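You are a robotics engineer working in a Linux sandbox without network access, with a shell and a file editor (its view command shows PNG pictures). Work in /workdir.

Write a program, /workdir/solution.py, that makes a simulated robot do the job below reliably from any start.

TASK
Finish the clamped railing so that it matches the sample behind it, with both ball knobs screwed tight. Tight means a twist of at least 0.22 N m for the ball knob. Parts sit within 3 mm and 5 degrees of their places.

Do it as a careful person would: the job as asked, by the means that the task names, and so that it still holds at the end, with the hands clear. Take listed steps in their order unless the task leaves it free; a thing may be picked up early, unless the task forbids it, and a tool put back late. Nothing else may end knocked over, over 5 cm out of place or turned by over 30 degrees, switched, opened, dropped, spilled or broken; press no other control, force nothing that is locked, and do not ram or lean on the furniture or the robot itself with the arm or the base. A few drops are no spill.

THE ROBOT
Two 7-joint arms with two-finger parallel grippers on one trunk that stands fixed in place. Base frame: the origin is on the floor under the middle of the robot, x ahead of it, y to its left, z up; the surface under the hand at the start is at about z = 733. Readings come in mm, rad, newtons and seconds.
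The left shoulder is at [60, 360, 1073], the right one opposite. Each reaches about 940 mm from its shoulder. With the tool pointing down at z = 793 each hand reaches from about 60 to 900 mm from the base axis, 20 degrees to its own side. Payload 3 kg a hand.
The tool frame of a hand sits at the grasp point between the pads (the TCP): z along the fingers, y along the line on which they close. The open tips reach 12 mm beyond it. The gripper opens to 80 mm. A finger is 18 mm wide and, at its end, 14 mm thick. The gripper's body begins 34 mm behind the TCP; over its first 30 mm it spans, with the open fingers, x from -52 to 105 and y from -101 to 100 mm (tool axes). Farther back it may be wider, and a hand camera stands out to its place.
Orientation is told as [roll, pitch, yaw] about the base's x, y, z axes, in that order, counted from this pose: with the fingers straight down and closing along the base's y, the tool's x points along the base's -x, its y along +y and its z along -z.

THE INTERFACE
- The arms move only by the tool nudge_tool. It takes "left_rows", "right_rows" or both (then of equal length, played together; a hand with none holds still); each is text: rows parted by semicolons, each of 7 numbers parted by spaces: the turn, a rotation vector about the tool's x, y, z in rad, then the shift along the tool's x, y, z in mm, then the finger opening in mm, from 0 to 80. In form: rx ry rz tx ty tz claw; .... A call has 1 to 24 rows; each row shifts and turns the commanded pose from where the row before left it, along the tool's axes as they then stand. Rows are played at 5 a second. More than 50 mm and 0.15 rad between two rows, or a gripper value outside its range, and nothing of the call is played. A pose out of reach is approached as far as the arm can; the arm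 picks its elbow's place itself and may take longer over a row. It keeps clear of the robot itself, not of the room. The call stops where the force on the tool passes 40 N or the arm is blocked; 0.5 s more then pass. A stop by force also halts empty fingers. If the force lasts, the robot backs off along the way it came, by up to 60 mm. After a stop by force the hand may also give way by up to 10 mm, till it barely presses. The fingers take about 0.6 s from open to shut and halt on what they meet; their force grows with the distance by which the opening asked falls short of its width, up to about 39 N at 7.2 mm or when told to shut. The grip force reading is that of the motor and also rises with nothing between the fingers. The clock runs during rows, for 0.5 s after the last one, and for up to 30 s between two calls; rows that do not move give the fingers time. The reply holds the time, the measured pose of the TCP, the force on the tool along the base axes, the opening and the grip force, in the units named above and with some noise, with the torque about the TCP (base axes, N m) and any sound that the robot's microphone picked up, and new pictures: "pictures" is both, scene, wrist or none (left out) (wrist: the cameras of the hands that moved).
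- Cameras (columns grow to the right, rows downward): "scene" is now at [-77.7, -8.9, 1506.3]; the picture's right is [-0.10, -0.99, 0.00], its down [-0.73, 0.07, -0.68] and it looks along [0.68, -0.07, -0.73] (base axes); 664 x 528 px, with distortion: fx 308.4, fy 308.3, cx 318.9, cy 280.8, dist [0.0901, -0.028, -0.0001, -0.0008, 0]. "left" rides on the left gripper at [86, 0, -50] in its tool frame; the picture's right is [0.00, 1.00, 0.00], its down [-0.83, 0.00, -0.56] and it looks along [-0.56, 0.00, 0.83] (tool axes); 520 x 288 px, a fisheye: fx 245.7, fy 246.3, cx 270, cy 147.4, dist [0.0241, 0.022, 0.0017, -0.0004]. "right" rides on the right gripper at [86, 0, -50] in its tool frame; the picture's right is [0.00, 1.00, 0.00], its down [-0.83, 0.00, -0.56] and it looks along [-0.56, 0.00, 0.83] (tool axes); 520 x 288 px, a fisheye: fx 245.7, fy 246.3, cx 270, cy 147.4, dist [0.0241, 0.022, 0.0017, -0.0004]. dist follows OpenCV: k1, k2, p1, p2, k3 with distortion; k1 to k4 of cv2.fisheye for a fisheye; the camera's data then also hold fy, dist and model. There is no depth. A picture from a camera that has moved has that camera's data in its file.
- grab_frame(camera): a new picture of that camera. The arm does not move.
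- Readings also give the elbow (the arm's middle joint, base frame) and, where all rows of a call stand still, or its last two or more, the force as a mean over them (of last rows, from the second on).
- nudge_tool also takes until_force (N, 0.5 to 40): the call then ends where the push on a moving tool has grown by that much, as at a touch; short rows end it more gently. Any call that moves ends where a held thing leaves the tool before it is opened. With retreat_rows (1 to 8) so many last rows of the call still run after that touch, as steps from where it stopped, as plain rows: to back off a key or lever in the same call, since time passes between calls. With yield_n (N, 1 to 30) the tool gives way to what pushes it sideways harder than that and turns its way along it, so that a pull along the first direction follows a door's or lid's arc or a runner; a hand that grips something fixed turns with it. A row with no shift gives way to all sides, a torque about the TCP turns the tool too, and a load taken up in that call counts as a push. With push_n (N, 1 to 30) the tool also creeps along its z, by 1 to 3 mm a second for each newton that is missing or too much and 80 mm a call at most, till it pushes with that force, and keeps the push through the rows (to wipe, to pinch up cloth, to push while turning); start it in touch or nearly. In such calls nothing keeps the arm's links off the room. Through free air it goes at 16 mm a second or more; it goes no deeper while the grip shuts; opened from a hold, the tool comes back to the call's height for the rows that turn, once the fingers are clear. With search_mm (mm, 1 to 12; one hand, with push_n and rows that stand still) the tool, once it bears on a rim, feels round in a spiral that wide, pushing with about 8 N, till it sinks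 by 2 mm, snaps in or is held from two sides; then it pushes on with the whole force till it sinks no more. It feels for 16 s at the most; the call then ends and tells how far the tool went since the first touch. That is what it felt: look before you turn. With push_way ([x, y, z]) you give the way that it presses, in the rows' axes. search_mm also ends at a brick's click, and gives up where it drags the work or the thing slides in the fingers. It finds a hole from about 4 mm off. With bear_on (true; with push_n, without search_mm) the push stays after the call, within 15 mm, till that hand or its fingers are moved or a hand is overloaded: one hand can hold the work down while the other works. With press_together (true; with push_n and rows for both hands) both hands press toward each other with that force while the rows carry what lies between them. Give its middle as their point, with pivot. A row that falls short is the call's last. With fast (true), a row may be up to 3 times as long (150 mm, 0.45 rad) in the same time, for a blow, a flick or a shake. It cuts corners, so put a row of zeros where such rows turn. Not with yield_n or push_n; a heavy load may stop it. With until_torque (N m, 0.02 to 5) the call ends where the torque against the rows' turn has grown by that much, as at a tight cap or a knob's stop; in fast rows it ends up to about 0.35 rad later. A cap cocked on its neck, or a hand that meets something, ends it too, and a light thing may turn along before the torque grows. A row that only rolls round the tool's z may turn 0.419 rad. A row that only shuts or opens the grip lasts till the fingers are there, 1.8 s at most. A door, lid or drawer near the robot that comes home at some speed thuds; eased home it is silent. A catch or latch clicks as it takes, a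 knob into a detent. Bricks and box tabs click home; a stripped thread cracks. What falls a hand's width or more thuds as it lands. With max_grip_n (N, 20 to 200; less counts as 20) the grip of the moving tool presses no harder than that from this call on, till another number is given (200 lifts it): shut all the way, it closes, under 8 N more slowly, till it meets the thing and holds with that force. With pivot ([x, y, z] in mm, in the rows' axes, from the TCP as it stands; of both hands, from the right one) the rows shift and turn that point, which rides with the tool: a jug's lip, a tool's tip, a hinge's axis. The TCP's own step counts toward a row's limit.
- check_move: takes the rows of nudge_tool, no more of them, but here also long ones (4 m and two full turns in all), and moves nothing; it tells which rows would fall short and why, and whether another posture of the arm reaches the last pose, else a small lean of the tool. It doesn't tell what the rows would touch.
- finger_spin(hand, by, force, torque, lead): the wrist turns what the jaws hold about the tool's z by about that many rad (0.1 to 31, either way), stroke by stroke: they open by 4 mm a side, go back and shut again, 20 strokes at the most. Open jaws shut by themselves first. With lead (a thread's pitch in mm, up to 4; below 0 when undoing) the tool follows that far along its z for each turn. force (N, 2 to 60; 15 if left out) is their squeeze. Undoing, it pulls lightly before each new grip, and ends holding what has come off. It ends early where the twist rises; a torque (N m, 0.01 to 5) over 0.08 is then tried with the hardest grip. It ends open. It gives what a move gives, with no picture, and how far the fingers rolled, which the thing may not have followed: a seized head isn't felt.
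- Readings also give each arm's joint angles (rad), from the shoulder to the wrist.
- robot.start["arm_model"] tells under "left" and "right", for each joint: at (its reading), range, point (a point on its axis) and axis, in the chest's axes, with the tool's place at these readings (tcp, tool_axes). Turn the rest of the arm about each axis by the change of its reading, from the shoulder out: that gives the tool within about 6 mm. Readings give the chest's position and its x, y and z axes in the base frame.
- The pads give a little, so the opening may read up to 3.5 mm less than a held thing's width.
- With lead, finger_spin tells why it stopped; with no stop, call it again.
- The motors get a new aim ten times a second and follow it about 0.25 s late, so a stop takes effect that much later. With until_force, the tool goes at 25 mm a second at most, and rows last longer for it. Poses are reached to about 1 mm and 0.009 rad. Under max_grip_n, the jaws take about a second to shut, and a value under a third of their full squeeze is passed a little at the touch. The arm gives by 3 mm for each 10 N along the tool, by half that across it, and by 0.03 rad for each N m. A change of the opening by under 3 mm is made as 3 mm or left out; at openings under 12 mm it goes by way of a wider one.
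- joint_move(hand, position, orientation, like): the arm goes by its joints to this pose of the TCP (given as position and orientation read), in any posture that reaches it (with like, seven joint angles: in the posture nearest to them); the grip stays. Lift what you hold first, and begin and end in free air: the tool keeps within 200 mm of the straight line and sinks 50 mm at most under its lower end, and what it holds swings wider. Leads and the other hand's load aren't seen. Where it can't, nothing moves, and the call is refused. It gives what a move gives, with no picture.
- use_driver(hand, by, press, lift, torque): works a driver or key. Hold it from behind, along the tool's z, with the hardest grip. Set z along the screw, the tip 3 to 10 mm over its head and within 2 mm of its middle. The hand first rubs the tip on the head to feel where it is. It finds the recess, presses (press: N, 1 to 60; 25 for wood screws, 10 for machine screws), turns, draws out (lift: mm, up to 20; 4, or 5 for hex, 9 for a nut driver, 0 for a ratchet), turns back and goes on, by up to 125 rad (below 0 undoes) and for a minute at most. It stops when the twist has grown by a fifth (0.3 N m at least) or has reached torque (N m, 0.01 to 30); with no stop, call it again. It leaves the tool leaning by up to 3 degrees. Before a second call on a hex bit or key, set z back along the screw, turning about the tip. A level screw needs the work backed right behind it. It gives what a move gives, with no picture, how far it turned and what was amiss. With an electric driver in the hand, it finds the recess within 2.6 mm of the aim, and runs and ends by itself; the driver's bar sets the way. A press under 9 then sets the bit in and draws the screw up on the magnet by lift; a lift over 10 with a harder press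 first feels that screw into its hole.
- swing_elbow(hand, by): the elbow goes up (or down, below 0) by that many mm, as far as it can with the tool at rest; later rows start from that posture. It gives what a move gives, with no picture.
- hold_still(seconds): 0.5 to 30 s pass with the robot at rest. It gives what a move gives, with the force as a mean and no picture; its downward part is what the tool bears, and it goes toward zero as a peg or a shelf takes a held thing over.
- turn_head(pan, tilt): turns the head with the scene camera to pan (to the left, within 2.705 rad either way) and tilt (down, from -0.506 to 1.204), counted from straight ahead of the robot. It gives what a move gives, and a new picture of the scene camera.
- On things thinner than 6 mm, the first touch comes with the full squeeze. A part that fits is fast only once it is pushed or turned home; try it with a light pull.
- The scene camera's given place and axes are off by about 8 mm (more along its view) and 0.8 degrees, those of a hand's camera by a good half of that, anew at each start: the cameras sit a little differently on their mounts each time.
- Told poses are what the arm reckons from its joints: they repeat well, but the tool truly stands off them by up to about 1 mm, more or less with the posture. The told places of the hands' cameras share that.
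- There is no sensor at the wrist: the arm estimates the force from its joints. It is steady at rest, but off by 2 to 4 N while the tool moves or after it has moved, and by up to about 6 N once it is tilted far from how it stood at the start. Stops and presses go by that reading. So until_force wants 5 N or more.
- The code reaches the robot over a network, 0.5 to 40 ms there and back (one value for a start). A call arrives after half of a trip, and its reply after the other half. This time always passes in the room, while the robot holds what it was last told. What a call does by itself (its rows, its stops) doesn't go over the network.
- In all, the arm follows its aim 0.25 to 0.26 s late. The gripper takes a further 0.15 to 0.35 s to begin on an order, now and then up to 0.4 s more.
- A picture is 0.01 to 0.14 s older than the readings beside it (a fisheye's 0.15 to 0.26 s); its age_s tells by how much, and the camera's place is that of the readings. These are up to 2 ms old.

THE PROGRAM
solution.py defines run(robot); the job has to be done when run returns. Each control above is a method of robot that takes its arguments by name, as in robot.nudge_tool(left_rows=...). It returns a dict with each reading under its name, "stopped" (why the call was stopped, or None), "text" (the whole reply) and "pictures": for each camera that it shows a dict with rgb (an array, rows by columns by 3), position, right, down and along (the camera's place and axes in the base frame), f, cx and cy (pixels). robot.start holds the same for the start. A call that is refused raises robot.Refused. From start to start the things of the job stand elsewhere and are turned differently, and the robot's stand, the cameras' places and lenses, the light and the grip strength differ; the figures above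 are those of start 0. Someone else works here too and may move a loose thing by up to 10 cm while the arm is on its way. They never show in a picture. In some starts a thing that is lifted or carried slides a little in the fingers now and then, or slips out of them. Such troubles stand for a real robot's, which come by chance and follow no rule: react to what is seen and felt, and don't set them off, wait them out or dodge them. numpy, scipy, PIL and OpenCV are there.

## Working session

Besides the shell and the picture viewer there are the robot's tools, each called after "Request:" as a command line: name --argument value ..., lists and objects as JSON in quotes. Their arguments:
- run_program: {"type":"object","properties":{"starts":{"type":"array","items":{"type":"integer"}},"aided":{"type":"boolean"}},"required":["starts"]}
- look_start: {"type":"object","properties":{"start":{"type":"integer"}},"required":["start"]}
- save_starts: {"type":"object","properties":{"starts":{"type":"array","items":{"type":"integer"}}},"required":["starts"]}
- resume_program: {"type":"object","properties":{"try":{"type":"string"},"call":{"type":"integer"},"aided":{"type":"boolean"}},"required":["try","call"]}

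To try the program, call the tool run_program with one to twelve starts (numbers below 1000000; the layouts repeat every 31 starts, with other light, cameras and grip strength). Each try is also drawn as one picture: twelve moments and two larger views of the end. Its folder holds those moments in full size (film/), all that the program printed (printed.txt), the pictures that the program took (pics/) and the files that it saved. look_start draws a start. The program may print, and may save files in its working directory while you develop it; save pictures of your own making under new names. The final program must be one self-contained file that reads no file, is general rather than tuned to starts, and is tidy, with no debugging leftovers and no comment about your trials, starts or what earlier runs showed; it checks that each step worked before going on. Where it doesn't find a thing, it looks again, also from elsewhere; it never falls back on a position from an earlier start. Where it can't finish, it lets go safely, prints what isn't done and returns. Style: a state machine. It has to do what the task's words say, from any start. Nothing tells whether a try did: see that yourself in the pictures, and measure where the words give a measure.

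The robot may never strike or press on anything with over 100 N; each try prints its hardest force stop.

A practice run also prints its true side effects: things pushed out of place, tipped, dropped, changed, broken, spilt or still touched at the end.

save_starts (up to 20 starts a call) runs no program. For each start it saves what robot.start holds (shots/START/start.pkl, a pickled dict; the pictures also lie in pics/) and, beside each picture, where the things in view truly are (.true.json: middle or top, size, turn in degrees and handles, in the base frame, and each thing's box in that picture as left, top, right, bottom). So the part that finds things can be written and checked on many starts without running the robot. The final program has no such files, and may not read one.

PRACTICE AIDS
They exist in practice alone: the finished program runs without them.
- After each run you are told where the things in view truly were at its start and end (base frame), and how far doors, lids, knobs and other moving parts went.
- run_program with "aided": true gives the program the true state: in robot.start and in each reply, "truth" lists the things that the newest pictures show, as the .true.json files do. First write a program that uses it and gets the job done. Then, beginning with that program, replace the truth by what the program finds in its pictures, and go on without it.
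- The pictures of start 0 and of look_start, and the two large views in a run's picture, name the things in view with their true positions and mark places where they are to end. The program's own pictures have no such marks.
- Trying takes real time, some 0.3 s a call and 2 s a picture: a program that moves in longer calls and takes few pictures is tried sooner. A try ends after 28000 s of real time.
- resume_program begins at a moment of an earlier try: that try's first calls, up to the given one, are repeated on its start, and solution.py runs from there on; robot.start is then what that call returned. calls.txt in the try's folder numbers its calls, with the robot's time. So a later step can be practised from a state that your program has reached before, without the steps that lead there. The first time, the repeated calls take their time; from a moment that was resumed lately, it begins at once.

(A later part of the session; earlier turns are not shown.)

```bash
cd /workdir/dev/src; cat 01_base.py 02_*.py
```

```text
"""Finish a clamped railing so that it matches the sample behind it.

The robot finds the frame, calibrates its cameras on it, reads the order of the balusters from the
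sample and finds the loose parts. Each part is then picked and taken to its place. A part that no
grip takes there directly is first laid down where one does. Lengths are mm, angles rad, and poses
4 x 4 matrices in the base frame.
"""
import itertools
from dataclasses import dataclass, field, replace

import cv2
import numpy as np
from scipy.spatial import ConvexHull
from scipy.spatial.transform import Rotation

HANDS = ("left", "right")
TABLE = 733.0
UP = np.array([0.0, 0.0, 1.0])
TOOL_DOWN = np.diag([-1.0, 1.0, -1.0])


class Setback(Exception):
    """A step did not work; the job goes on from a new look at the table."""


def other_hand(hand):
    return HANDS[hand == "left"]


# ---------------------------------------------------------------- geometry

def unit(v):
    return v / (np.linalg.norm(v, axis=-1, keepdims=True) + 1e-12)


def turn(vector):
    vector = np.asarray(vector, float)
    return Rotation.from_rotvec(vector.reshape(-1, 3)).as_matrix().reshape(vector.shape + (3,))


def turn_vector(matrix):
    return Rotation.from_matrix(matrix.reshape(-1, 3, 3)).as_rotvec().reshape(matrix.shape[:-1])


def yawed(angle):
    return turn(np.multiply.outer(angle, UP))


def wrapped(angle):
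    return (angle + np.pi) % (2 * np.pi) - np.pi


def angle_between(a, b):
    return np.arctan2(np.linalg.norm(np.cross(a, b), axis=-1), np.sum(a * b, axis=-1))


def shortest_turn(a, b):
    """The rotation vector that takes direction a to direction b."""
    return unit(np.cross(a, b)) * angle_between(a, b)[..., None]


def pose(position=(0, 0, 0), rotation=np.eye(3)):
    position = np.asarray(position, float)
    out = np.zeros(np.broadcast_shapes(position.shape[:-1], rotation.shape[:-2]) + (4, 4))
    out[..., :3, :3], out[..., :3, 3], out[..., 3, 3] = rotation, position, 1
    return out


def place(poses):
    return poses[..., :3, 3]


def axes(poses):
    return poses[..., :3, :3]


def inverse(poses):
    return np.linalg.inv(poses)


def shifted(poses, offset):
    return pose(place(poses) + offset, axes(poses))


def carried(poses, points):
    """Points given in the axes of one or many poses, in the outer frame."""
    return points @ np.swapaxes(axes(poses), -1, -2) + place(poses)[..., None, :]


def grid(*ranges):
    return np.stack(np.meshgrid(*ranges, indexing="ij"), -1).reshape(-1, len(ranges)).astype(float)


def ramp(value, low, high):
    return np.clip((value - low) / (high - low), 0, 1)
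# ---------------------------------------------------------------- shapes of the things

class Piece:
    """A convex solid of one colour, with points along its edges and the two faces that meet there."""

    def __init__(self, corners, colour, spacing):
        self.corners, self.colour = corners, colour
        self.low, self.high = corners.min(0), corners.max(0)
        hull = ConvexHull(corners)
        self.planes = np.unique(hull.equations.round(5), axis=0)
        rows = []
        for face, (normal, others) in enumerate(zip(hull.equations[:, :3], hull.neighbors)):
            for side, other in enumerate(others):
                if other > face and normal @ hull.equations[other, :3] < 0.9999:
                    a, b = corners[np.delete(hull.simplices[face], side)]
                    count = max(1, round(np.linalg.norm(b - a) / spacing))
                    for share in (np.arange(count) + 0.5) / count:
                        rows.append([a + share * (b - a), unit(b - a), normal, hull.equations[other, :3]])
        self.edges = np.array(rows)


def block(low, high, colour, spacing=6.0):
    return Piece(grid(*zip(low, high)), colour, spacing)


def turned(profile, colour, x=0.0, z=0.0):
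    """A solid of revolution about the z axis from (height, radius) pairs."""
    ring = np.linspace(0, 2 * np.pi, 20, endpoint=False)
    corners = [[x + 1.006 * r * np.cos(a), 1.006 * r * np.sin(a), z + s] for s, r in profile for a in ring]
    return Piece(np.array(corners), colour, 3.5)


def mirrored(profile):
    return [(-s, r) for s, r in profile]


class Shape:
    """A union of convex pieces; holes are (x, y, z, radius) in faces that look along z."""

    def __init__(self, name, pieces, holes=(), round_=False):
        self.name, self.pieces, self.round = name, pieces, round_
        self.holes = np.array(holes, float).reshape(-1, 4)
        self.edges = np.concatenate([p.edges for p in pieces])
        self.edge_colours = np.concatenate([[p.colour] * len(p.edges) for p in pieces])
        points = np.concatenate([p.corners for p in pieces] + [self.edges[:, 0]])
        self.skin = points[np.unique(np.round(points / 5), axis=0, return_index=True)[1]]
        self.cloud = points[np.unique(np.round(points / 12), axis=0, return_index=True)[1]]
        self.middles = pose([(p.low + p.high) / 2 for p in pieces])
        self.halves = np.array([(p.high - p.low) / 2 for p in pieces])
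        self.colours = np.array([p.colour for p in pieces])


TENON = [(75, 7), (86, 7), (89, 4.5)]


def baluster(name, colour, both_ends, between):
    ends = [turned(TENON, "pale"), turned(mirrored(TENON), "pale")]
    runs = both_ends + [mirrored(run) for run in both_ends] + between
    return Shape(name, ends + [turned(run, colour) for run in runs], round_=True)


VASE = baluster("brown baluster", "brown", [[(61, 8.3), (68.5, 12.8), (75, 12.9)]], [
    [(-61, 8.3), (-50, 13.1), (-40, 15.5), (-31, 16.7), (-15, 14.8), (0, 12.2), (15, 9.7)],
    [(15, 9.7), (27, 7.9)], [(27, 7.9), (47, 7.1)], [(47, 7.1), (55, 11.5), (61, 8.3)]])
BOBBIN = baluster("teal baluster", "teal", [[(16, 9), (22, 13.1), (28, 7.9)], [(28, 7.9), (55, 7.9)], [(55, 7.9), (67, 13), (75, 13)]],
                  [[(-16, 9), (-8, 13.8), (8, 13.8), (16, 9)]])
BALL = [(0.5 + 19.6 * np.sin(a), 19.6 * np.cos(a)) for a in np.radians(np.arange(-63, 82, 18))] + [(20, 0.5)]
KNOB = Shape("ball knob", [turned(BALL, "brown"), turned([(-28, 15.9), (-24, 15.9), (-17, 9.5)], "brown")], round_=True)
KNOB_BASE = 28.0

POST_X, SLOT_X = 178.0, 56.0 * np.arange(-2, 3)
FRAME_FOOT, POST_TOP, STUD_TOP = 36.0, 150.0, 188.0
RAIL = Shape("top rail", [block((-200, -23, -13), (200, 23, 13), "brown")],
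             holes=[(x, 0, 13, 8.5) for x in (-POST_X, POST_X)])


def frame_pieces():
    """Bottom rail and posts, with the origin in the mouth of the middle hole and x along the rail."""
    return [block((-200, -25, -FRAME_FOOT), (200, 25, 0), "brown")] + [
        block((x - 17, -17, 0), (x + 17, 17, POST_TOP), "brown") for x in (-POST_X, POST_X)]


FRAME = Shape("frame", frame_pieces() + [piece for x in (-POST_X, POST_X) for piece in (
    turned([(POST_TOP, 8), (171, 8), (174, 5.5)], "pale", x),
    turned([(174, 4), (STUD_TOP, 4)], "steel", x),
    block((x + np.sign(x) * 22 - 4, -28, -FRAME_FOOT), (x + np.sign(x) * 22 + 4, 28, -2), "steel"),
    block((x + np.sign(x) * 34 - 22, -32, -FRAME_FOOT), (x + np.sign(x) * 34 + 22, 32, 4 - FRAME_FOOT), "steel"))],
    holes=[(x, 0, 0, 7.2) for x in SLOT_X])
SAMPLE_FOOT = 94.0
SAMPLE = Shape("sample", frame_pieces() + [
    block((-200, -23, POST_TOP), (200, 23, 176), "brown"),
    block((-210, -50, -SAMPLE_FOOT), (210, 50, -FRAME_FOOT), "pale"),
    block((-130, -17, 0), (130, 17, POST_TOP), "other")]
    + [turned(BALL, "brown", x, 176 + KNOB_BASE) for x in (-POST_X, POST_X)])
LONG_RACK = Shape("rack", [block((-100, -20, -10), (100, 20, 10), "pale")])
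SHORT_RACK = Shape("rack", [block((-65, -20, -10), (65, 20, 10), "pale")])


@dataclass(eq=False)
class Thing:
    shape: Shape
    pose: np.ndarray
    laid: bool = False
    troubles: int = 0


LYING = {VASE: (16.0, -0.04), BOBBIN: (14.0, 0.0), KNOB: (20.0, 0.19)}
STANDING = {BOBBIN: 95.0, KNOB: KNOB_BASE, RAIL: 13.0, LONG_RACK: 10.0, SHORT_RACK: 10.0}


def resting(shape, x, y, yaw, lying):
    """Poses of a thing at rest on the table."""
    height, rise = LYING[shape] if lying else (STANDING[shape], 1.0)
    return pose(np.stack(np.broadcast_arrays(x, y, TABLE + height), -1), yawed(yaw) @ turn([0, -np.arccos(rise), 0]))


@dataclass(eq=False)
class Seat:
    """A part's place in the frame's axes, how high over it the part first touches, and when its turn comes."""
    shape: Shape
    local: np.ndarray
    entry: float
    stage: int
    part: Thing = None
    tight: bool = False


def railing_seats(pattern):
    """The seats for a pattern of (shape, foot down), in the order of work: vases first, from the posts inward."""
    slots = sorted(zip(SLOT_X, pattern), key=lambda slot: (slot[1][0] is not VASE, -abs(slot[0])))
    return ([Seat(shape, pose([x, 0, 75], turn([0 if foot_down else np.pi, 0, 0])), 14, 0) for x, (shape, foot_down) in slots]
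            + [Seat(RAIL, pose([0, 0, POST_TOP + 13]), STUD_TOP - POST_TOP, 1)]
            + [Seat(KNOB, pose([x, 0, POST_TOP + 26 + KNOB_BASE]), 12, 2) for x in (-POST_X, POST_X)])


def aligning(shape, at, goal):
    """The least rigid motion that brings a part to a pose; a round part may end spun about its axis."""
    spin = shortest_turn(at[:3, 2], goal[:3, 2]) if shape.round else turn_vector(axes(goal) @ axes(at).T)
    return pose(place(goal), turn(spin)) @ pose(-place(at))


def apart(shape, at, goal):
    """The farthest that any point of a part is from where it would be at another pose."""
    points = carried(at, shape.cloud)
    return np.linalg.norm(carried(aligning(shape, at, goal), points) - points, axis=1).max()


def solids(things, colour=None):
    """The boxes round the pieces of some things, or round those of one colour, as poses and half sizes."""
    chosen = [(t, (t.shape.colours == colour) | (colour is None)) for t in things]
    return (np.concatenate([t.pose @ t.shape.middles[own] for t, own in chosen] + [np.zeros((0, 4, 4))]),
            np.concatenate([t.shape.halves[own] for t, own in chosen] + [np.zeros((0, 3))]))


def joined(*boxes):
    return tuple(np.concatenate(part) for part in zip(*boxes))


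def hidden(eyes, points, boxes, margin=1.0):
    """Which lines of sight from the eyes to the points pass through one of the boxes."""
    eyes, points = np.broadcast_arrays(eyes, points)
    back, half = inverse(boxes[0]), boxes[1][:, None] + margin
    start = carried(back, eyes.reshape(-1, 3))
    way = carried(back, points.reshape(-1, 3)) - start
    way[np.abs(way) < 1e-9] = 1e-9
    a, b = (-half - start) / way, (half - start) / way
    enter, leave = np.minimum(a, b).max(-1), np.maximum(a, b).min(-1)
    return ((enter < leave) & (enter < 1) & (leave > 0)).any(0).reshape(points.shape[:-1])


def backed(eyes, points, boxes, margin=1.0):
    """Which lines of sight go on from the points to one of the boxes."""
    return hidden(points, points + 800 * unit(points - eyes), boxes, margin)


# ---------------------------------------------------------------- shape of a hand, in tool axes

HAND_CAMERA = pose([86, 0, -51], np.array([[0, 1, 0], [-0.827, 0, -0.562], [-0.562, 0, 0.827]]).T)
HAND_BODY = np.array([[(-32, -102, -100), (32, 102, -34)], [(-52, -16, -85), (-26, 16, -48)],
                      [(32, -14, -85), (106, 14, -34)], [(-48, -55, -165), (48, 55, -100)]], float)


def box_skin(low, high, spacing):
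    points = grid(*[np.linspace(a, b, int(np.ceil((b - a) / spacing)) + 1) for a, b in zip(low, high)])
    return points[(np.isclose(points, low) | np.isclose(points, high))[:, :2].any(1) | np.isclose(points[:, 2], high[2])]


def tapered(points):
    """The housing narrows toward the fingers and toward its ends."""
    x, y, z = points.T
    return np.stack([x * (0.67 + ramp(-z, 34, 100) * (0.33 - 0.2 * (y / 102) ** 2)), y * (0.95 + 0.05 * ramp(-z, 34, 50)), z], 1)


BODY_CLOUD = np.concatenate([tapered(box_skin(*HAND_BODY[0], 13))]
                            + [box_skin(low, high, step) for (low, high), step in zip(HAND_BODY[1:], (16, 15, 25))])


def finger_cloud(opening):
    rings = [(12, 9, 14), (2, 9, 14), (-8, 9.5, 16), (-20, 10, 21), (-34, 10.5, 26)]
    return np.array([[x * width, side * (opening / 2 + y * thick), z] for z, width, thick in rings
                     for x in (-1, 0, 1) for y in (0, 0.5, 1) for side in (-1, 1)])


def hand_cloud(opening):
    return np.concatenate([finger_cloud(opening), BODY_CLOUD])


def hand_boxes(tool, opening):
    """What a hand hides from a camera: the fingers and the body."""
    middles = [(0, side * (opening / 2 + y), z) for side in (-1, 1) for y, z in ((7, 0), (14, -23))] + [(0, 0, -67)]
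    halves = [(10, 8, 13), (11, 15, 11)] * 2 + [(32, 102, 33)]
    return tool @ pose(middles), np.array(halves, float)
```

```bash
cd /workdir/dev/src; cat 03_*.py 04_*.py
```

```text
# ---------------------------------------------------------------- cameras and pictures

@dataclass
class Camera:
    """What is learnt about a camera: the colour of the table in it, and how it sits off its told pose."""
    spread: np.ndarray
    white: np.ndarray = None
    offset: np.ndarray = field(default_factory=lambda: np.zeros(6))
    mount: np.ndarray = field(default_factory=pose)

    def adjust(self, offset):
        self.offset, self.mount = offset, pose(offset[:3], turn(offset[3:]))


def tint(rgb, colour):
    """How much a colour, taken relative to the table's, looks like a material (0 to 1)."""
    logs = np.log(np.maximum(rgb, 0) + 0.02)
    red, yellow = logs[..., 0] - logs[..., 1], logs[..., 1] - logs[..., 2]
    if colour == "brown":
        return ramp(red - 0.45 * yellow, 0.06, 0.14)
    if colour == "teal":
        return ramp(-red, 0.08, 0.22)
    return ramp(red + yellow, 0.2, 0.34) * ramp(red, 0.04, 0.1) * ramp(-red, -0.36, -0.26)


def told_pose(picture):
    left, _, right = np.linalg.svd(np.array([picture["right"], picture["down"], picture["along"]], float).T)
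    return pose(picture["position"], left @ right)


class View:
    """A picture with its camera's pose and lens, and the boxes of the robot that may hide things in it."""

    def __init__(self, picture, told, camera, robot_boxes):
        self.told, self.camera, self.robot_boxes = told, camera, robot_boxes
        self.focal = np.array([picture["f"], picture.get("fy", picture["f"])])
        self.centre = np.array([picture["cx"], picture["cy"]])
        self.dist = np.append(picture.get("dist", []), np.zeros(5))
        self.fisheye = picture.get("model") == "fisheye"
        self.rgb = np.asarray(picture["rgb"], np.float32)
        if camera.white is None:
            table = grid(np.arange(350, 900, 20), np.arange(-500, 500, 20), [TABLE])
            pixels, seen = self.project(table)
            seen &= ~hidden(self.eye, table, robot_boxes, 10)
            camera.white = np.median(self.sample(pixels[seen]), axis=0)
        self.rgb, self.tints = self.rgb / camera.white, {}

    @property
    def pose(self):
        return self.told @ self.camera.mount

    @property
    def eye(self):
        return place(self.pose)

    def project(self, points):
        """The pixels of points, and which of them lie in the picture."""
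        own = self.pose
        x, y, z = np.moveaxis((points - place(own)) @ axes(own), -1, 0)
        k = self.dist
        if self.fisheye:
            radius = np.hypot(x, y) + 1e-9
            angle = np.arctan2(radius, z)
            scale = angle * np.polyval([k[3], k[2], k[1], k[0], 1], angle ** 2) / radius
            flat, ahead = np.stack([x * scale, y * scale], -1), angle < 1.3
        else:
            x, y = x / np.maximum(z, 1), y / np.maximum(z, 1)
            r2 = x * x + y * y
            scale = np.polyval([k[4], k[1], k[0], 1], r2)
            flat = np.stack([x * scale + 2 * k[2] * x * y + k[3] * (r2 + 2 * x * x),
                             y * scale + k[2] * (r2 + 2 * y * y) + 2 * k[3] * x * y], -1)
            ahead = (z > 1) & (r2 < 2)
        pixels = flat * self.focal + self.centre
        size = np.array(self.rgb.shape[1::-1])
        return pixels, ahead & ((pixels > 3) & (pixels < size - 4)).all(-1)

    def sample(self, pixels, image=None):
        """The picture, or an image of its size, between its pixels."""
        image = self.rgb if image is None else image
        count = pixels[..., 0].size
        flat = np.zeros((count // 1024 + 1, 1024, 2), np.float32)
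        flat.reshape(-1, 2)[:count] = np.clip(pixels.reshape(-1, 2), -1, 2000)
        out = cv2.remap(image, flat, None, cv2.INTER_LINEAR, borderMode=cv2.BORDER_REPLICATE)
        return out.reshape((-1,) + image.shape[2:])[:count].reshape(pixels.shape[:-1] + image.shape[2:])

    def tinted(self, colour):
        if colour not in self.tints:
            self.tints[colour] = tint(cv2.GaussianBlur(self.rgb, (0, 0), 0.7), colour).astype(np.float32)
        return self.tints[colour]

    def mm_per_pixel(self, points):
        return np.linalg.norm(points - self.eye, axis=-1) / self.focal[0]


# ---------------------------------------------------------------- fitting a shape to its edges

def outline(shape, eye):
    """Points on a shape's outline and on the rims of its holes, with tangents, outward ways and colours."""
    points, tangents, first, second = np.moveaxis(shape.edges, 1, 0)
    sight = points - eye
    keep = (np.sum(sight * first, 1) * np.sum(sight * second, 1) < 0) & np.isin(shape.edge_colours, list(CHROMA))
    points, tangents, colours = points[keep], tangents[keep], shape.edge_colours[keep]
    outward = unit(np.cross(tangents, sight[keep]))
    outward *= np.sign(np.sum(outward * (first + second)[keep], 1))[:, None]
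    rays = points + outward * (0.6 + 0.004 * np.linalg.norm(sight[keep], axis=1))[:, None] - eye
    free = np.ones(len(points), bool)
    for piece in shape.pieces:
        slope, height = rays @ piece.planes[:, :3].T, piece.planes @ np.append(eye, 1)
        meet = -height / np.where(np.abs(slope) < 1e-9, 1e-9, slope)
        free &= np.where(slope < 0, meet, 0).max(1) > np.where(slope >= 0, meet, np.inf).min(1)
    parts = [(points[free], tangents[free], outward[free], colours[free])]
    ring = yawed(np.linspace(0, 2 * np.pi, 20, endpoint=False))
    for hole in shape.holes:
        if unit(eye - hole[:3])[2] > 0.35:
            rim = hole[:3] + hole[3] * ring[:, :, 0]
            seen = ~hidden(eye, rim + 2 * UP, (shape.middles, shape.halves), 0.5)
            parts.append((rim[seen], ring[seen, :, 1], ring[seen, :, 0], np.full(seen.sum(), "hole")))
    return [np.concatenate(column) for column in zip(*parts)]


CHROMA = {"brown": np.array([1, -1.45, 0.45]), "teal": np.array([-1, 1, 0]), "pale": np.array([0.6, 0, -0.6])}


@dataclass
class Edges:
    """Outline points of a shape in one view and where the picture has an edge beside each."""
    view: View
    points: np.ndarray
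    normals: np.ndarray
    targets: np.ndarray
    weights: np.ndarray
    due: np.ndarray

    def misses(self, at):
        return np.sum((self.view.project(carried(at, self.points))[0] - self.targets) * self.normals, 1)


def find_edges(view, shape, at, others, reach):
    """Looks across a shape's outline, reach mm either way, for a step from its colour to another.

    Where one of the other things stands behind it in the same colour, no edge is due and none is believed.
    """
    points, tangents, outward, colours = outline(shape, carried(inverse(at), view.eye[None])[0])
    world = carried(at, points)
    pixels, seen = view.project(world)
    seen[seen] = ~hidden(view.eye, world[seen], joined(solids(others), view.robot_boxes))
    points, tangents, outward, colours, world, pixels = (
        column[seen] for column in (points, tangents, outward, colours, world, pixels))
    along = unit(view.project(carried(at, points + 0.1 * tangents))[0] - pixels)
    normals = along[:, ::-1] * [1, -1]
    normals *= np.sign(np.sum(normals * (view.project(carried(at, points + 0.1 * outward))[0] - pixels), 1))[:, None]
    span = np.clip(reach / view.mm_per_pixel(world), 1.5, 24)
    steps = np.arange(-2 * np.ceil(span.max(initial=2)) - 6, 2 * np.ceil(span.max(initial=2)) + 7) / 2
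    lines = pixels[:, None] + steps[:, None] * normals[:, None]
    rgb = sum(view.sample(lines + side * along[:, None]) for side in (-1, 0, 1)) / 3
    count = len(steps) - 12

    def window(*offsets):
        return sum(rgb[:, 6 + k:6 + k + count] for k in offsets) / len(offsets)

    inner, outer, step = window(-5, -4, -3, -2), window(2, 3, 4, 5), window(-2, -1) - window(1, 2)
    gate, strength = np.zeros((2,) + inner.shape[:2])
    for colour in np.unique(colours):
        own = colours == colour
        if colour == "hole":
            gate[own] = ramp(1 - inner[own, :, 0] / (outer[own, :, 0] + 0.01), 0.15, 0.4)
            strength[own] = np.maximum(-step[own, :, 0], 0)
        else:
            lit = ramp(outer[own].sum(-1) / (inner[own].sum(-1) + 0.01), 0.3, 0.55)
            gate[own] = ramp(tint(inner[own], colour) - lit * tint(outer[own], colour), 0.15, 0.7)
            strength[own] = np.maximum(step[own] @ CHROMA[colour], 0) + 0.25 * np.abs(step[own].mean(-1))
    offsets = steps[6:-6]
    peak = np.zeros(gate.shape, bool)
    peak[:, 1:-1] = (strength[:, 1:-1] >= strength[:, :-2]) & (strength[:, 1:-1] > strength[:, 2:])
    near = np.abs(offsets) / span[:, None]
    merit = gate * np.sqrt(strength) * peak * np.exp(-0.7 * near ** 2) * (near <= 1)
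    best, row = np.clip(merit.argmax(1), 1, count - 2), np.arange(len(points))
    before, top, after = (strength[row, best + k] for k in (-1, 0, 1))
    found = offsets[best] + 0.25 * np.clip((after - before) / (2 * top - before - after + 1e-9), -1, 1)
    weights = gate[row, best] * (merit[row, best] > 0)
    beside = carried(at, points + (found * view.mm_per_pixel(world))[:, None] * outward)
    due = np.ones(len(points), bool)
    for colour in set(colours) & set(CHROMA):
        own, alike = colours == colour, solids(others, colour)
        due[own] = ~backed(view.eye, world[own], alike, 2)
        weights[own] *= ~backed(view.eye, beside[own], alike, 2)
    return Edges(view, points, normals, pixels + found[:, None] * normals, weights, due)


@dataclass
class Fit:
    pose: np.ndarray
    support: float
    count: int
    error: float


def nudged(at, step):
    return pose(place(at) + step[:3], turn(step[3:]) @ axes(at))


def fit_shape(shape, guess, views, others, prior, reaches=(12, 7, 4, 2.5), calibrate=()):
    """Moves a shape, and the mounts of the cameras to calibrate, till its outline lies on the edges.

    prior(pose) gives residuals, in standard deviations, for what is known without the pictures.
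    Blur lets the outline swell or shrink a little in each view, the more the smaller the shape is in it.
    """
    at, probes = guess, np.array([0.05] * 3 + [5e-4] * 3 + ([0.05] * 3 + [2e-4] * 3) * len(calibrate))
    for reach in reaches:
        found = [e for e in (find_edges(view, shape, at, others, reach) for view in views) if len(e.points)]
        if not found:
            return Fit(guess, 0.0, 0, np.inf)
        grains = [e.view.mm_per_pixel(carried(at, e.points)) for e in found]
        scales = np.clip(0.35 * reach / np.concatenate(grains), 0.7, 8)
        weights = np.concatenate([e.weights / np.sqrt(1 + e.weights.sum() / 60) for e in found])
        mounts = [camera.offset for camera in calibrate]

        def residuals(step):
            for camera, mount, change in zip(calibrate, mounts, step[6:].reshape(-1, 6)):
                camera.adjust(mount + change)
            moved = nudged(at, step[:6])
            return np.concatenate([e.misses(moved) for e in found] + [prior(moved)] + [c.offset / c.spread for c in calibrate])

        base = residuals(0 * probes)
        slopes = np.stack([(residuals(probe) - base) / probe.sum() for probe in np.diag(probes)], 1)
        swells = np.repeat(np.diag([np.clip(0.5 * g.mean() ** 2, 0.15, 0.5) for g in grains]), [len(g) for g in grains], axis=0)
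        slopes = np.hstack([slopes, np.pad(swells, ((0, len(base) - len(swells)), (0, 0)))])
        damping = np.diag([1e-3] * 3 + [4] * 3 + [0] * 6 * len(calibrate) + [1] * len(found))
        left, trust = base, np.ones(len(base))
        for loose in (2, 1.5, 1, 1, 1):
            trust[:len(weights)] = weights / (1 + (left[:len(weights)] / (loose * scales)) ** 2) ** 2
            spread = np.linalg.inv((slopes.T * trust) @ slopes + damping)
            step = -spread @ (slopes.T * trust) @ base
            left = base + slopes @ step
        residuals(step[:len(probes)])
        at = nudged(at, step[:6])
    good = np.concatenate([e.weights > 0.3 for e in found]) & (np.abs(left[:len(weights)]) < 1.5 * scales)
    due = good | np.concatenate([e.due for e in found])
    return Fit(at, good.sum() / max(due.sum(), 1), int(good.sum()), float(np.sqrt(np.linalg.eigvalsh(spread[:3, :3])[-1])))


def near_prior(known, shift, twist):
    """A pose lies near a known one, by so many mm along and rad about its own axes."""
    back = inverse(known)

    def prior(at):
        change = back @ at
        return np.concatenate([place(change) / shift, turn_vector(axes(change)) / twist])
    return prior


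def grip_prior(tool, known, slide, swing):
    """A held part lies near a known pose, but for sliding between the pads and swinging about their axis."""
    def prior(at):
        change = inverse(tool) @ at @ inverse(known) @ tool
        return np.concatenate([place(change) / [slide, 0.7, slide], turn_vector(axes(change)) / [0.008, swing, 0.008]])
    return prior


def level_prior(height, axis_rise=1.0, give=0.7):
    """A thing rests with its origin at this height and its z axis rising by this sine."""
    def prior(at):
        lean = at[:2, 2] if axis_rise == 1 else [at[2, 2] - axis_rise]
        return np.append(np.divide(lean, 0.006 * give), (at[2, 3] - height) / give)
    return prior
# ---------------------------------------------------------------- finding things

def tint_at(views, points, colour):
    """How much some points show a colour, in each view; and in which views they can be seen."""
    shown, seen = [], []
    for view in views:
        pixels, inside = view.project(points)
        shown.append(view.sample(pixels, view.tinted(colour)))
        seen.append(inside)
    return np.array(shown), np.array(seen)


def distinct_best(poses, scores, count, apart):
    best = []
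    for k in np.argsort(-scores)[:4000]:
        if all(np.linalg.norm(place(poses[k]) - place(other)) > apart for other in best):
            best.append(poses[k])
        if len(best) == count:
            break
    return best


def likely_poses(views, poses, inside, outside, colour, count):
    """The poses at which some points of a thing show its colour most, and points beside it least."""
    shown, seen = tint_at(views, carried(poses, np.concatenate([inside, outside])), colour)
    mean = (shown * seen).sum(0) / (seen.sum(0) + 0.2)
    return distinct_best(poses, mean[:, :len(inside)].mean(1) - mean[:, len(inside):].mean(1), count, 25)


def crosswise_poses(xs, ys, height):
    x, y, yaw = grid(xs, ys, np.radians(np.arange(60, 121, 6))).T
    return pose(np.stack([x, y, 0 * x + height], 1), yawed(yaw))


FRAME_INSIDE = np.concatenate([grid(np.arange(-140, 141, 56), [0], [-8]), grid([-POST_X, POST_X], [0], [30, 80, 130])])
FRAME_OUTSIDE = np.concatenate([grid([-215, -140, 140, 215], [0], [70, 125]), grid([-120, 0, 120], [45], [-FRAME_FOOT])])


def find_frame(view):
    """The frame's pose in a picture of the whole table, or None."""
    height = TABLE + FRAME_FOOT
    poses = crosswise_poses(np.arange(500, 900, 12), np.arange(-600, 601, 12), height)
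    fits = [fit_shape(FRAME, guess, [view], [], level_prior(height), (20, 14, 9, 6))
            for guess in likely_poses([view], poses, FRAME_INSIDE, FRAME_OUTSIDE, "brown", 5)]
    best = max(fits, key=lambda fit: fit.support)
    return best.pose if best.support > 0.55 and best.count > 100 else None


def find_sample(views, frame):
    """The pose of the finished railing that stands behind the frame, or None."""
    height = TABLE + SAMPLE_FOOT
    x, y, _ = place(frame)
    poses = crosswise_poses(x + np.arange(130, 450, 12), y + np.arange(-350, 351, 12), height)
    inside = np.concatenate([FRAME_INSIDE, grid(np.arange(-160, 161, 64), [0], [163]), grid([-POST_X, POST_X], [0], [204])])
    outside = np.concatenate([grid([-222, -145, 145, 222], [0], [80, 115]), grid([-120, 0, 120], [0], [205])])
    fits = [fit_shape(SAMPLE, guess, views, [Thing(FRAME, frame)], level_prior(height, give=2), (18, 12, 7, 4))
            for guess in likely_poses(views[:1], poses, inside, outside, "brown", 3)]
    best = max(fits, key=lambda fit: fit.support)
    return best.pose if best.support > 0.45 else None


def read_sample(views, sample, boxes):
    """The shape of the sample's baluster in each slot and whether its foot is down; None if unclear."""
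    def share(points, colour):
        shown, seen = tint_at(views, points, colour)
        weights = np.array([inside * ~hidden(view.eye, points, joined(boxes, view.robot_boxes)) / view.mm_per_pixel(points) ** 2
                            * (abs(unit(view.eye - points[0]) @ sample[:3, 0]) < 0.6) for view, inside in zip(views, seen)])
        return (shown * weights).sum() / weights.sum() if weights.sum() > 0.2 else np.nan

    pattern = []
    for x in SLOT_X:
        middle = carried(sample, grid([x], [0], np.arange(40, 101, 10)))
        brown, teal = share(middle, "brown"), share(middle, "teal")
        low, high = (share(carried(sample, grid([x - 12.5, x + 12.5], [0], 75 + s + np.arange(-8, 9, 4))), "brown") for s in (-31, 31))
        if teal > brown + 0.3:
            pattern.append((BOBBIN, True))
        elif brown > teal + 0.3 and abs(low - high) > 0.2:
            pattern.append((VASE, low > high))
        else:
            return None
    return pattern


def settle(shape, guess, views, others, reaches=(12, 7, 4, 2.5)):
    """Fits a loose part: as resting on the table, unless its edges show that it is propped up or tilted."""
    free = fit_shape(shape, guess, views, others, near_prior(guess, 15, 0.3), reaches)
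    if shape in LYING and abs(guess[2, 2]) < 0.7:
        height, rise = LYING[shape]
    else:
        height, rise = STANDING.get(shape, guess[2, 3] - TABLE), 1
    level = fit_shape(shape, guess if free.support < 0.6 else free.pose, views, others, level_prior(TABLE + height, rise), reaches[1:])
    return level if level.count >= 0.93 * free.count else free


class TableMap:
    """The colours that some views show just above the table, without the things already known."""
    CELL, HEIGHT = 3.0, TABLE + 16

    def __init__(self, views, centre, known):
        self.views, self.corner = views, centre[:2] - [450, 660]
        self.size = (290, 440)
        points = grid(*[self.corner[k] + self.CELL * np.arange(self.size[k]) for k in (0, 1)], [self.HEIGHT])
        self.points = points.reshape(*self.size, 3)
        self.tints, self.weights = {colour: [] for colour in CHROMA}, []
        for view in views:
            pixels, seen = view.project(self.points)
            for colour, maps in self.tints.items():
                maps.append(view.sample(pixels, view.tinted(colour)))
            steepness = unit(view.eye - self.points)[..., 2]
            self.weights.append((seen * ramp(steepness, 0.2, 0.7) / view.mm_per_pixel(self.points)).astype(np.float32))
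            self.blank(view, self.weights[-1], carried(view.robot_boxes[0], view.robot_boxes[1][:, None] * grid(*[(-1, 1)] * 3)))
        for thing in known:
            self.explain(thing)

    def blank(self, view, weights, pieces):
        eye = view.eye
        for corners in pieces:
            if corners[:, 2].min() < eye[2] - 10:
                stretch = (eye[2] - self.HEIGHT) / np.maximum(eye[2] - corners[:, 2:], 10)
                cells = (eye[:2] + (corners[:, :2] - eye[:2]) * stretch - self.corner) / self.CELL
                hull = cv2.convexHull(np.round(cells[:, ::-1]).astype(np.int32))
                cv2.fillConvexPoly(weights, hull, 0)
                cv2.polylines(weights, [hull], True, 0, 2)

    def explain(self, thing):
        for view, weights in zip(self.views, self.weights):
            self.blank(view, weights, [carried(thing.pose, piece.corners) for piece in thing.shape.pieces])

    def evidence(self, colour):
        """From -1 where the views deny a thing of this colour to 1 where they all show one; 0 if unseen."""
        total = sum(self.weights)
        shown = sum(w * t for w, t in zip(self.weights, self.tints[colour]))
        return (2 * shown / (shown + 2.5 * (total - shown) + 1e-6) - 1) * total / (total + 0.05)

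    def guesses(self, shape, colour, lying, count):
        """The resting poses at which a shape covers most of a colour and has least of it round it."""
        evidence, best, best_yaw = self.evidence(colour), np.full(self.size, -np.inf), np.zeros(self.size)
        radius = int(np.abs(shape.skin).max() / self.CELL) + 6
        yaws = [0] if shape is KNOB else np.radians(np.arange(0, 360, 6) if shape is VASE else np.arange(0, 180, 4))
        for yaw in yaws:
            body, at = np.zeros((2 * radius + 1,) * 2, np.float32), resting(shape, 0, 0, yaw, lying)
            for piece in shape.pieces:
                if piece.colour == colour:
                    cells = carried(at, piece.corners)[:, 1::-1] / self.CELL + radius
                    cv2.fillConvexPoly(body, cv2.convexHull(np.round(cells).astype(np.int32)), 1)
            ring = cv2.dilate(body, np.ones((9, 9))) - cv2.dilate(body, np.ones((3, 3)))
            score = cv2.filter2D(evidence, -1, body / body.sum() - 0.5 * ring / ring.sum(), borderType=cv2.BORDER_CONSTANT)
            best_yaw[score > best], best = yaw, np.maximum(best, score)
        near = np.flatnonzero(best > 0.15)
        if not len(near):
            return []
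        x, y, _ = self.points.reshape(-1, 3)[near].T
        return distinct_best(resting(shape, x, y, best_yaw.ravel()[near], lying), best.ravel()[near], count, 30)

    def standing_guesses(self, colour, height, count, known):
        """Places where a baluster of this colour may stand with its middle at a height."""
        feet = self.points[::2, ::2] * [1, 1, 0] + height * UP
        shown, seen = tint_at(self.views, feet[:, :, None] + grid([0], [0], [-55, -22, 0, 22, 65]), colour)
        score = ((shown * seen).sum(0) / (seen.sum(0) + 0.5)).mean(-1)
        score -= 1.5 * cv2.GaussianBlur(score, (0, 0), 6)
        boxes, halves = solids(known)
        taken = (np.abs(carried(inverse(boxes), feet.reshape(-1, 3))) < halves[:, None] + 15).all(-1).any(0)
        return distinct_best(pose(feet.reshape(-1, 3)), np.where(taken, -1, score.ravel()), count, 30)


def overlaps(shape, at, things):
    """Whether the core of a part at this pose would lie inside other things."""
    boxes, halves = solids(things)
    inner = carried(inverse(boxes), carried(at, place(shape.middles)))
    return (np.abs(inner) < halves[:, None] - 3).all(-1).any(0).mean() > 0.2


def trusted(fit):
    return fit.support > 0.55 and fit.count >= 25


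def guesses_for(shape, table, known):
    """Poses at which to try a shape, in each way in which it can rest."""
    colour = shape.pieces[-1].colour
    guesses = table.guesses(shape, colour, shape in (VASE, BOBBIN), 3)
    if shape is BOBBIN:
        return table.standing_guesses(colour, TABLE + STANDING[BOBBIN], 3, known) + guesses
    if shape is VASE:
        return guesses + [pose(place(g), yawed(np.pi) @ axes(g)) for g in guesses]
    if shape is KNOB:
        return guesses + [resting(KNOB, *place(g)[:2], yaw, True) for g in guesses[:2] for yaw in np.arange(6) * np.pi / 3]
    return guesses


def nearest_views(views, position, count=7):
    return sorted(views, key=lambda view: np.linalg.norm(view.eye - position) + 1e4 * (not view.project(position)[1]))[:count]


def find_parts(views, frame, known, wanted):
    """Finds things of the wanted shapes on the table, the plainest first."""
    table, found, wanted = TableMap(views, place(frame), known), [], list(wanted)
    for least, shape in itertools.product((0.75, 0.55, 0.55), (BOBBIN, LONG_RACK, SHORT_RACK, RAIL, KNOB, VASE)):
        while shape in wanted:
            fits = []
            for guess in guesses_for(shape, table, known + found):
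                fit = settle(shape, guess, nearest_views(views, place(guess)), known + found)
                if trusted(fit) and fit.support > least and not overlaps(shape, fit.pose, known + found):
                    fits.append(fit)
                    if shape is not VASE or fit.support > 0.85:
                        break
            if not fits:
                break
            found.append(Thing(shape, max(fits, key=lambda fit: fit.support).pose))
            table.explain(found[-1])
            wanted.remove(shape)
    return found
```

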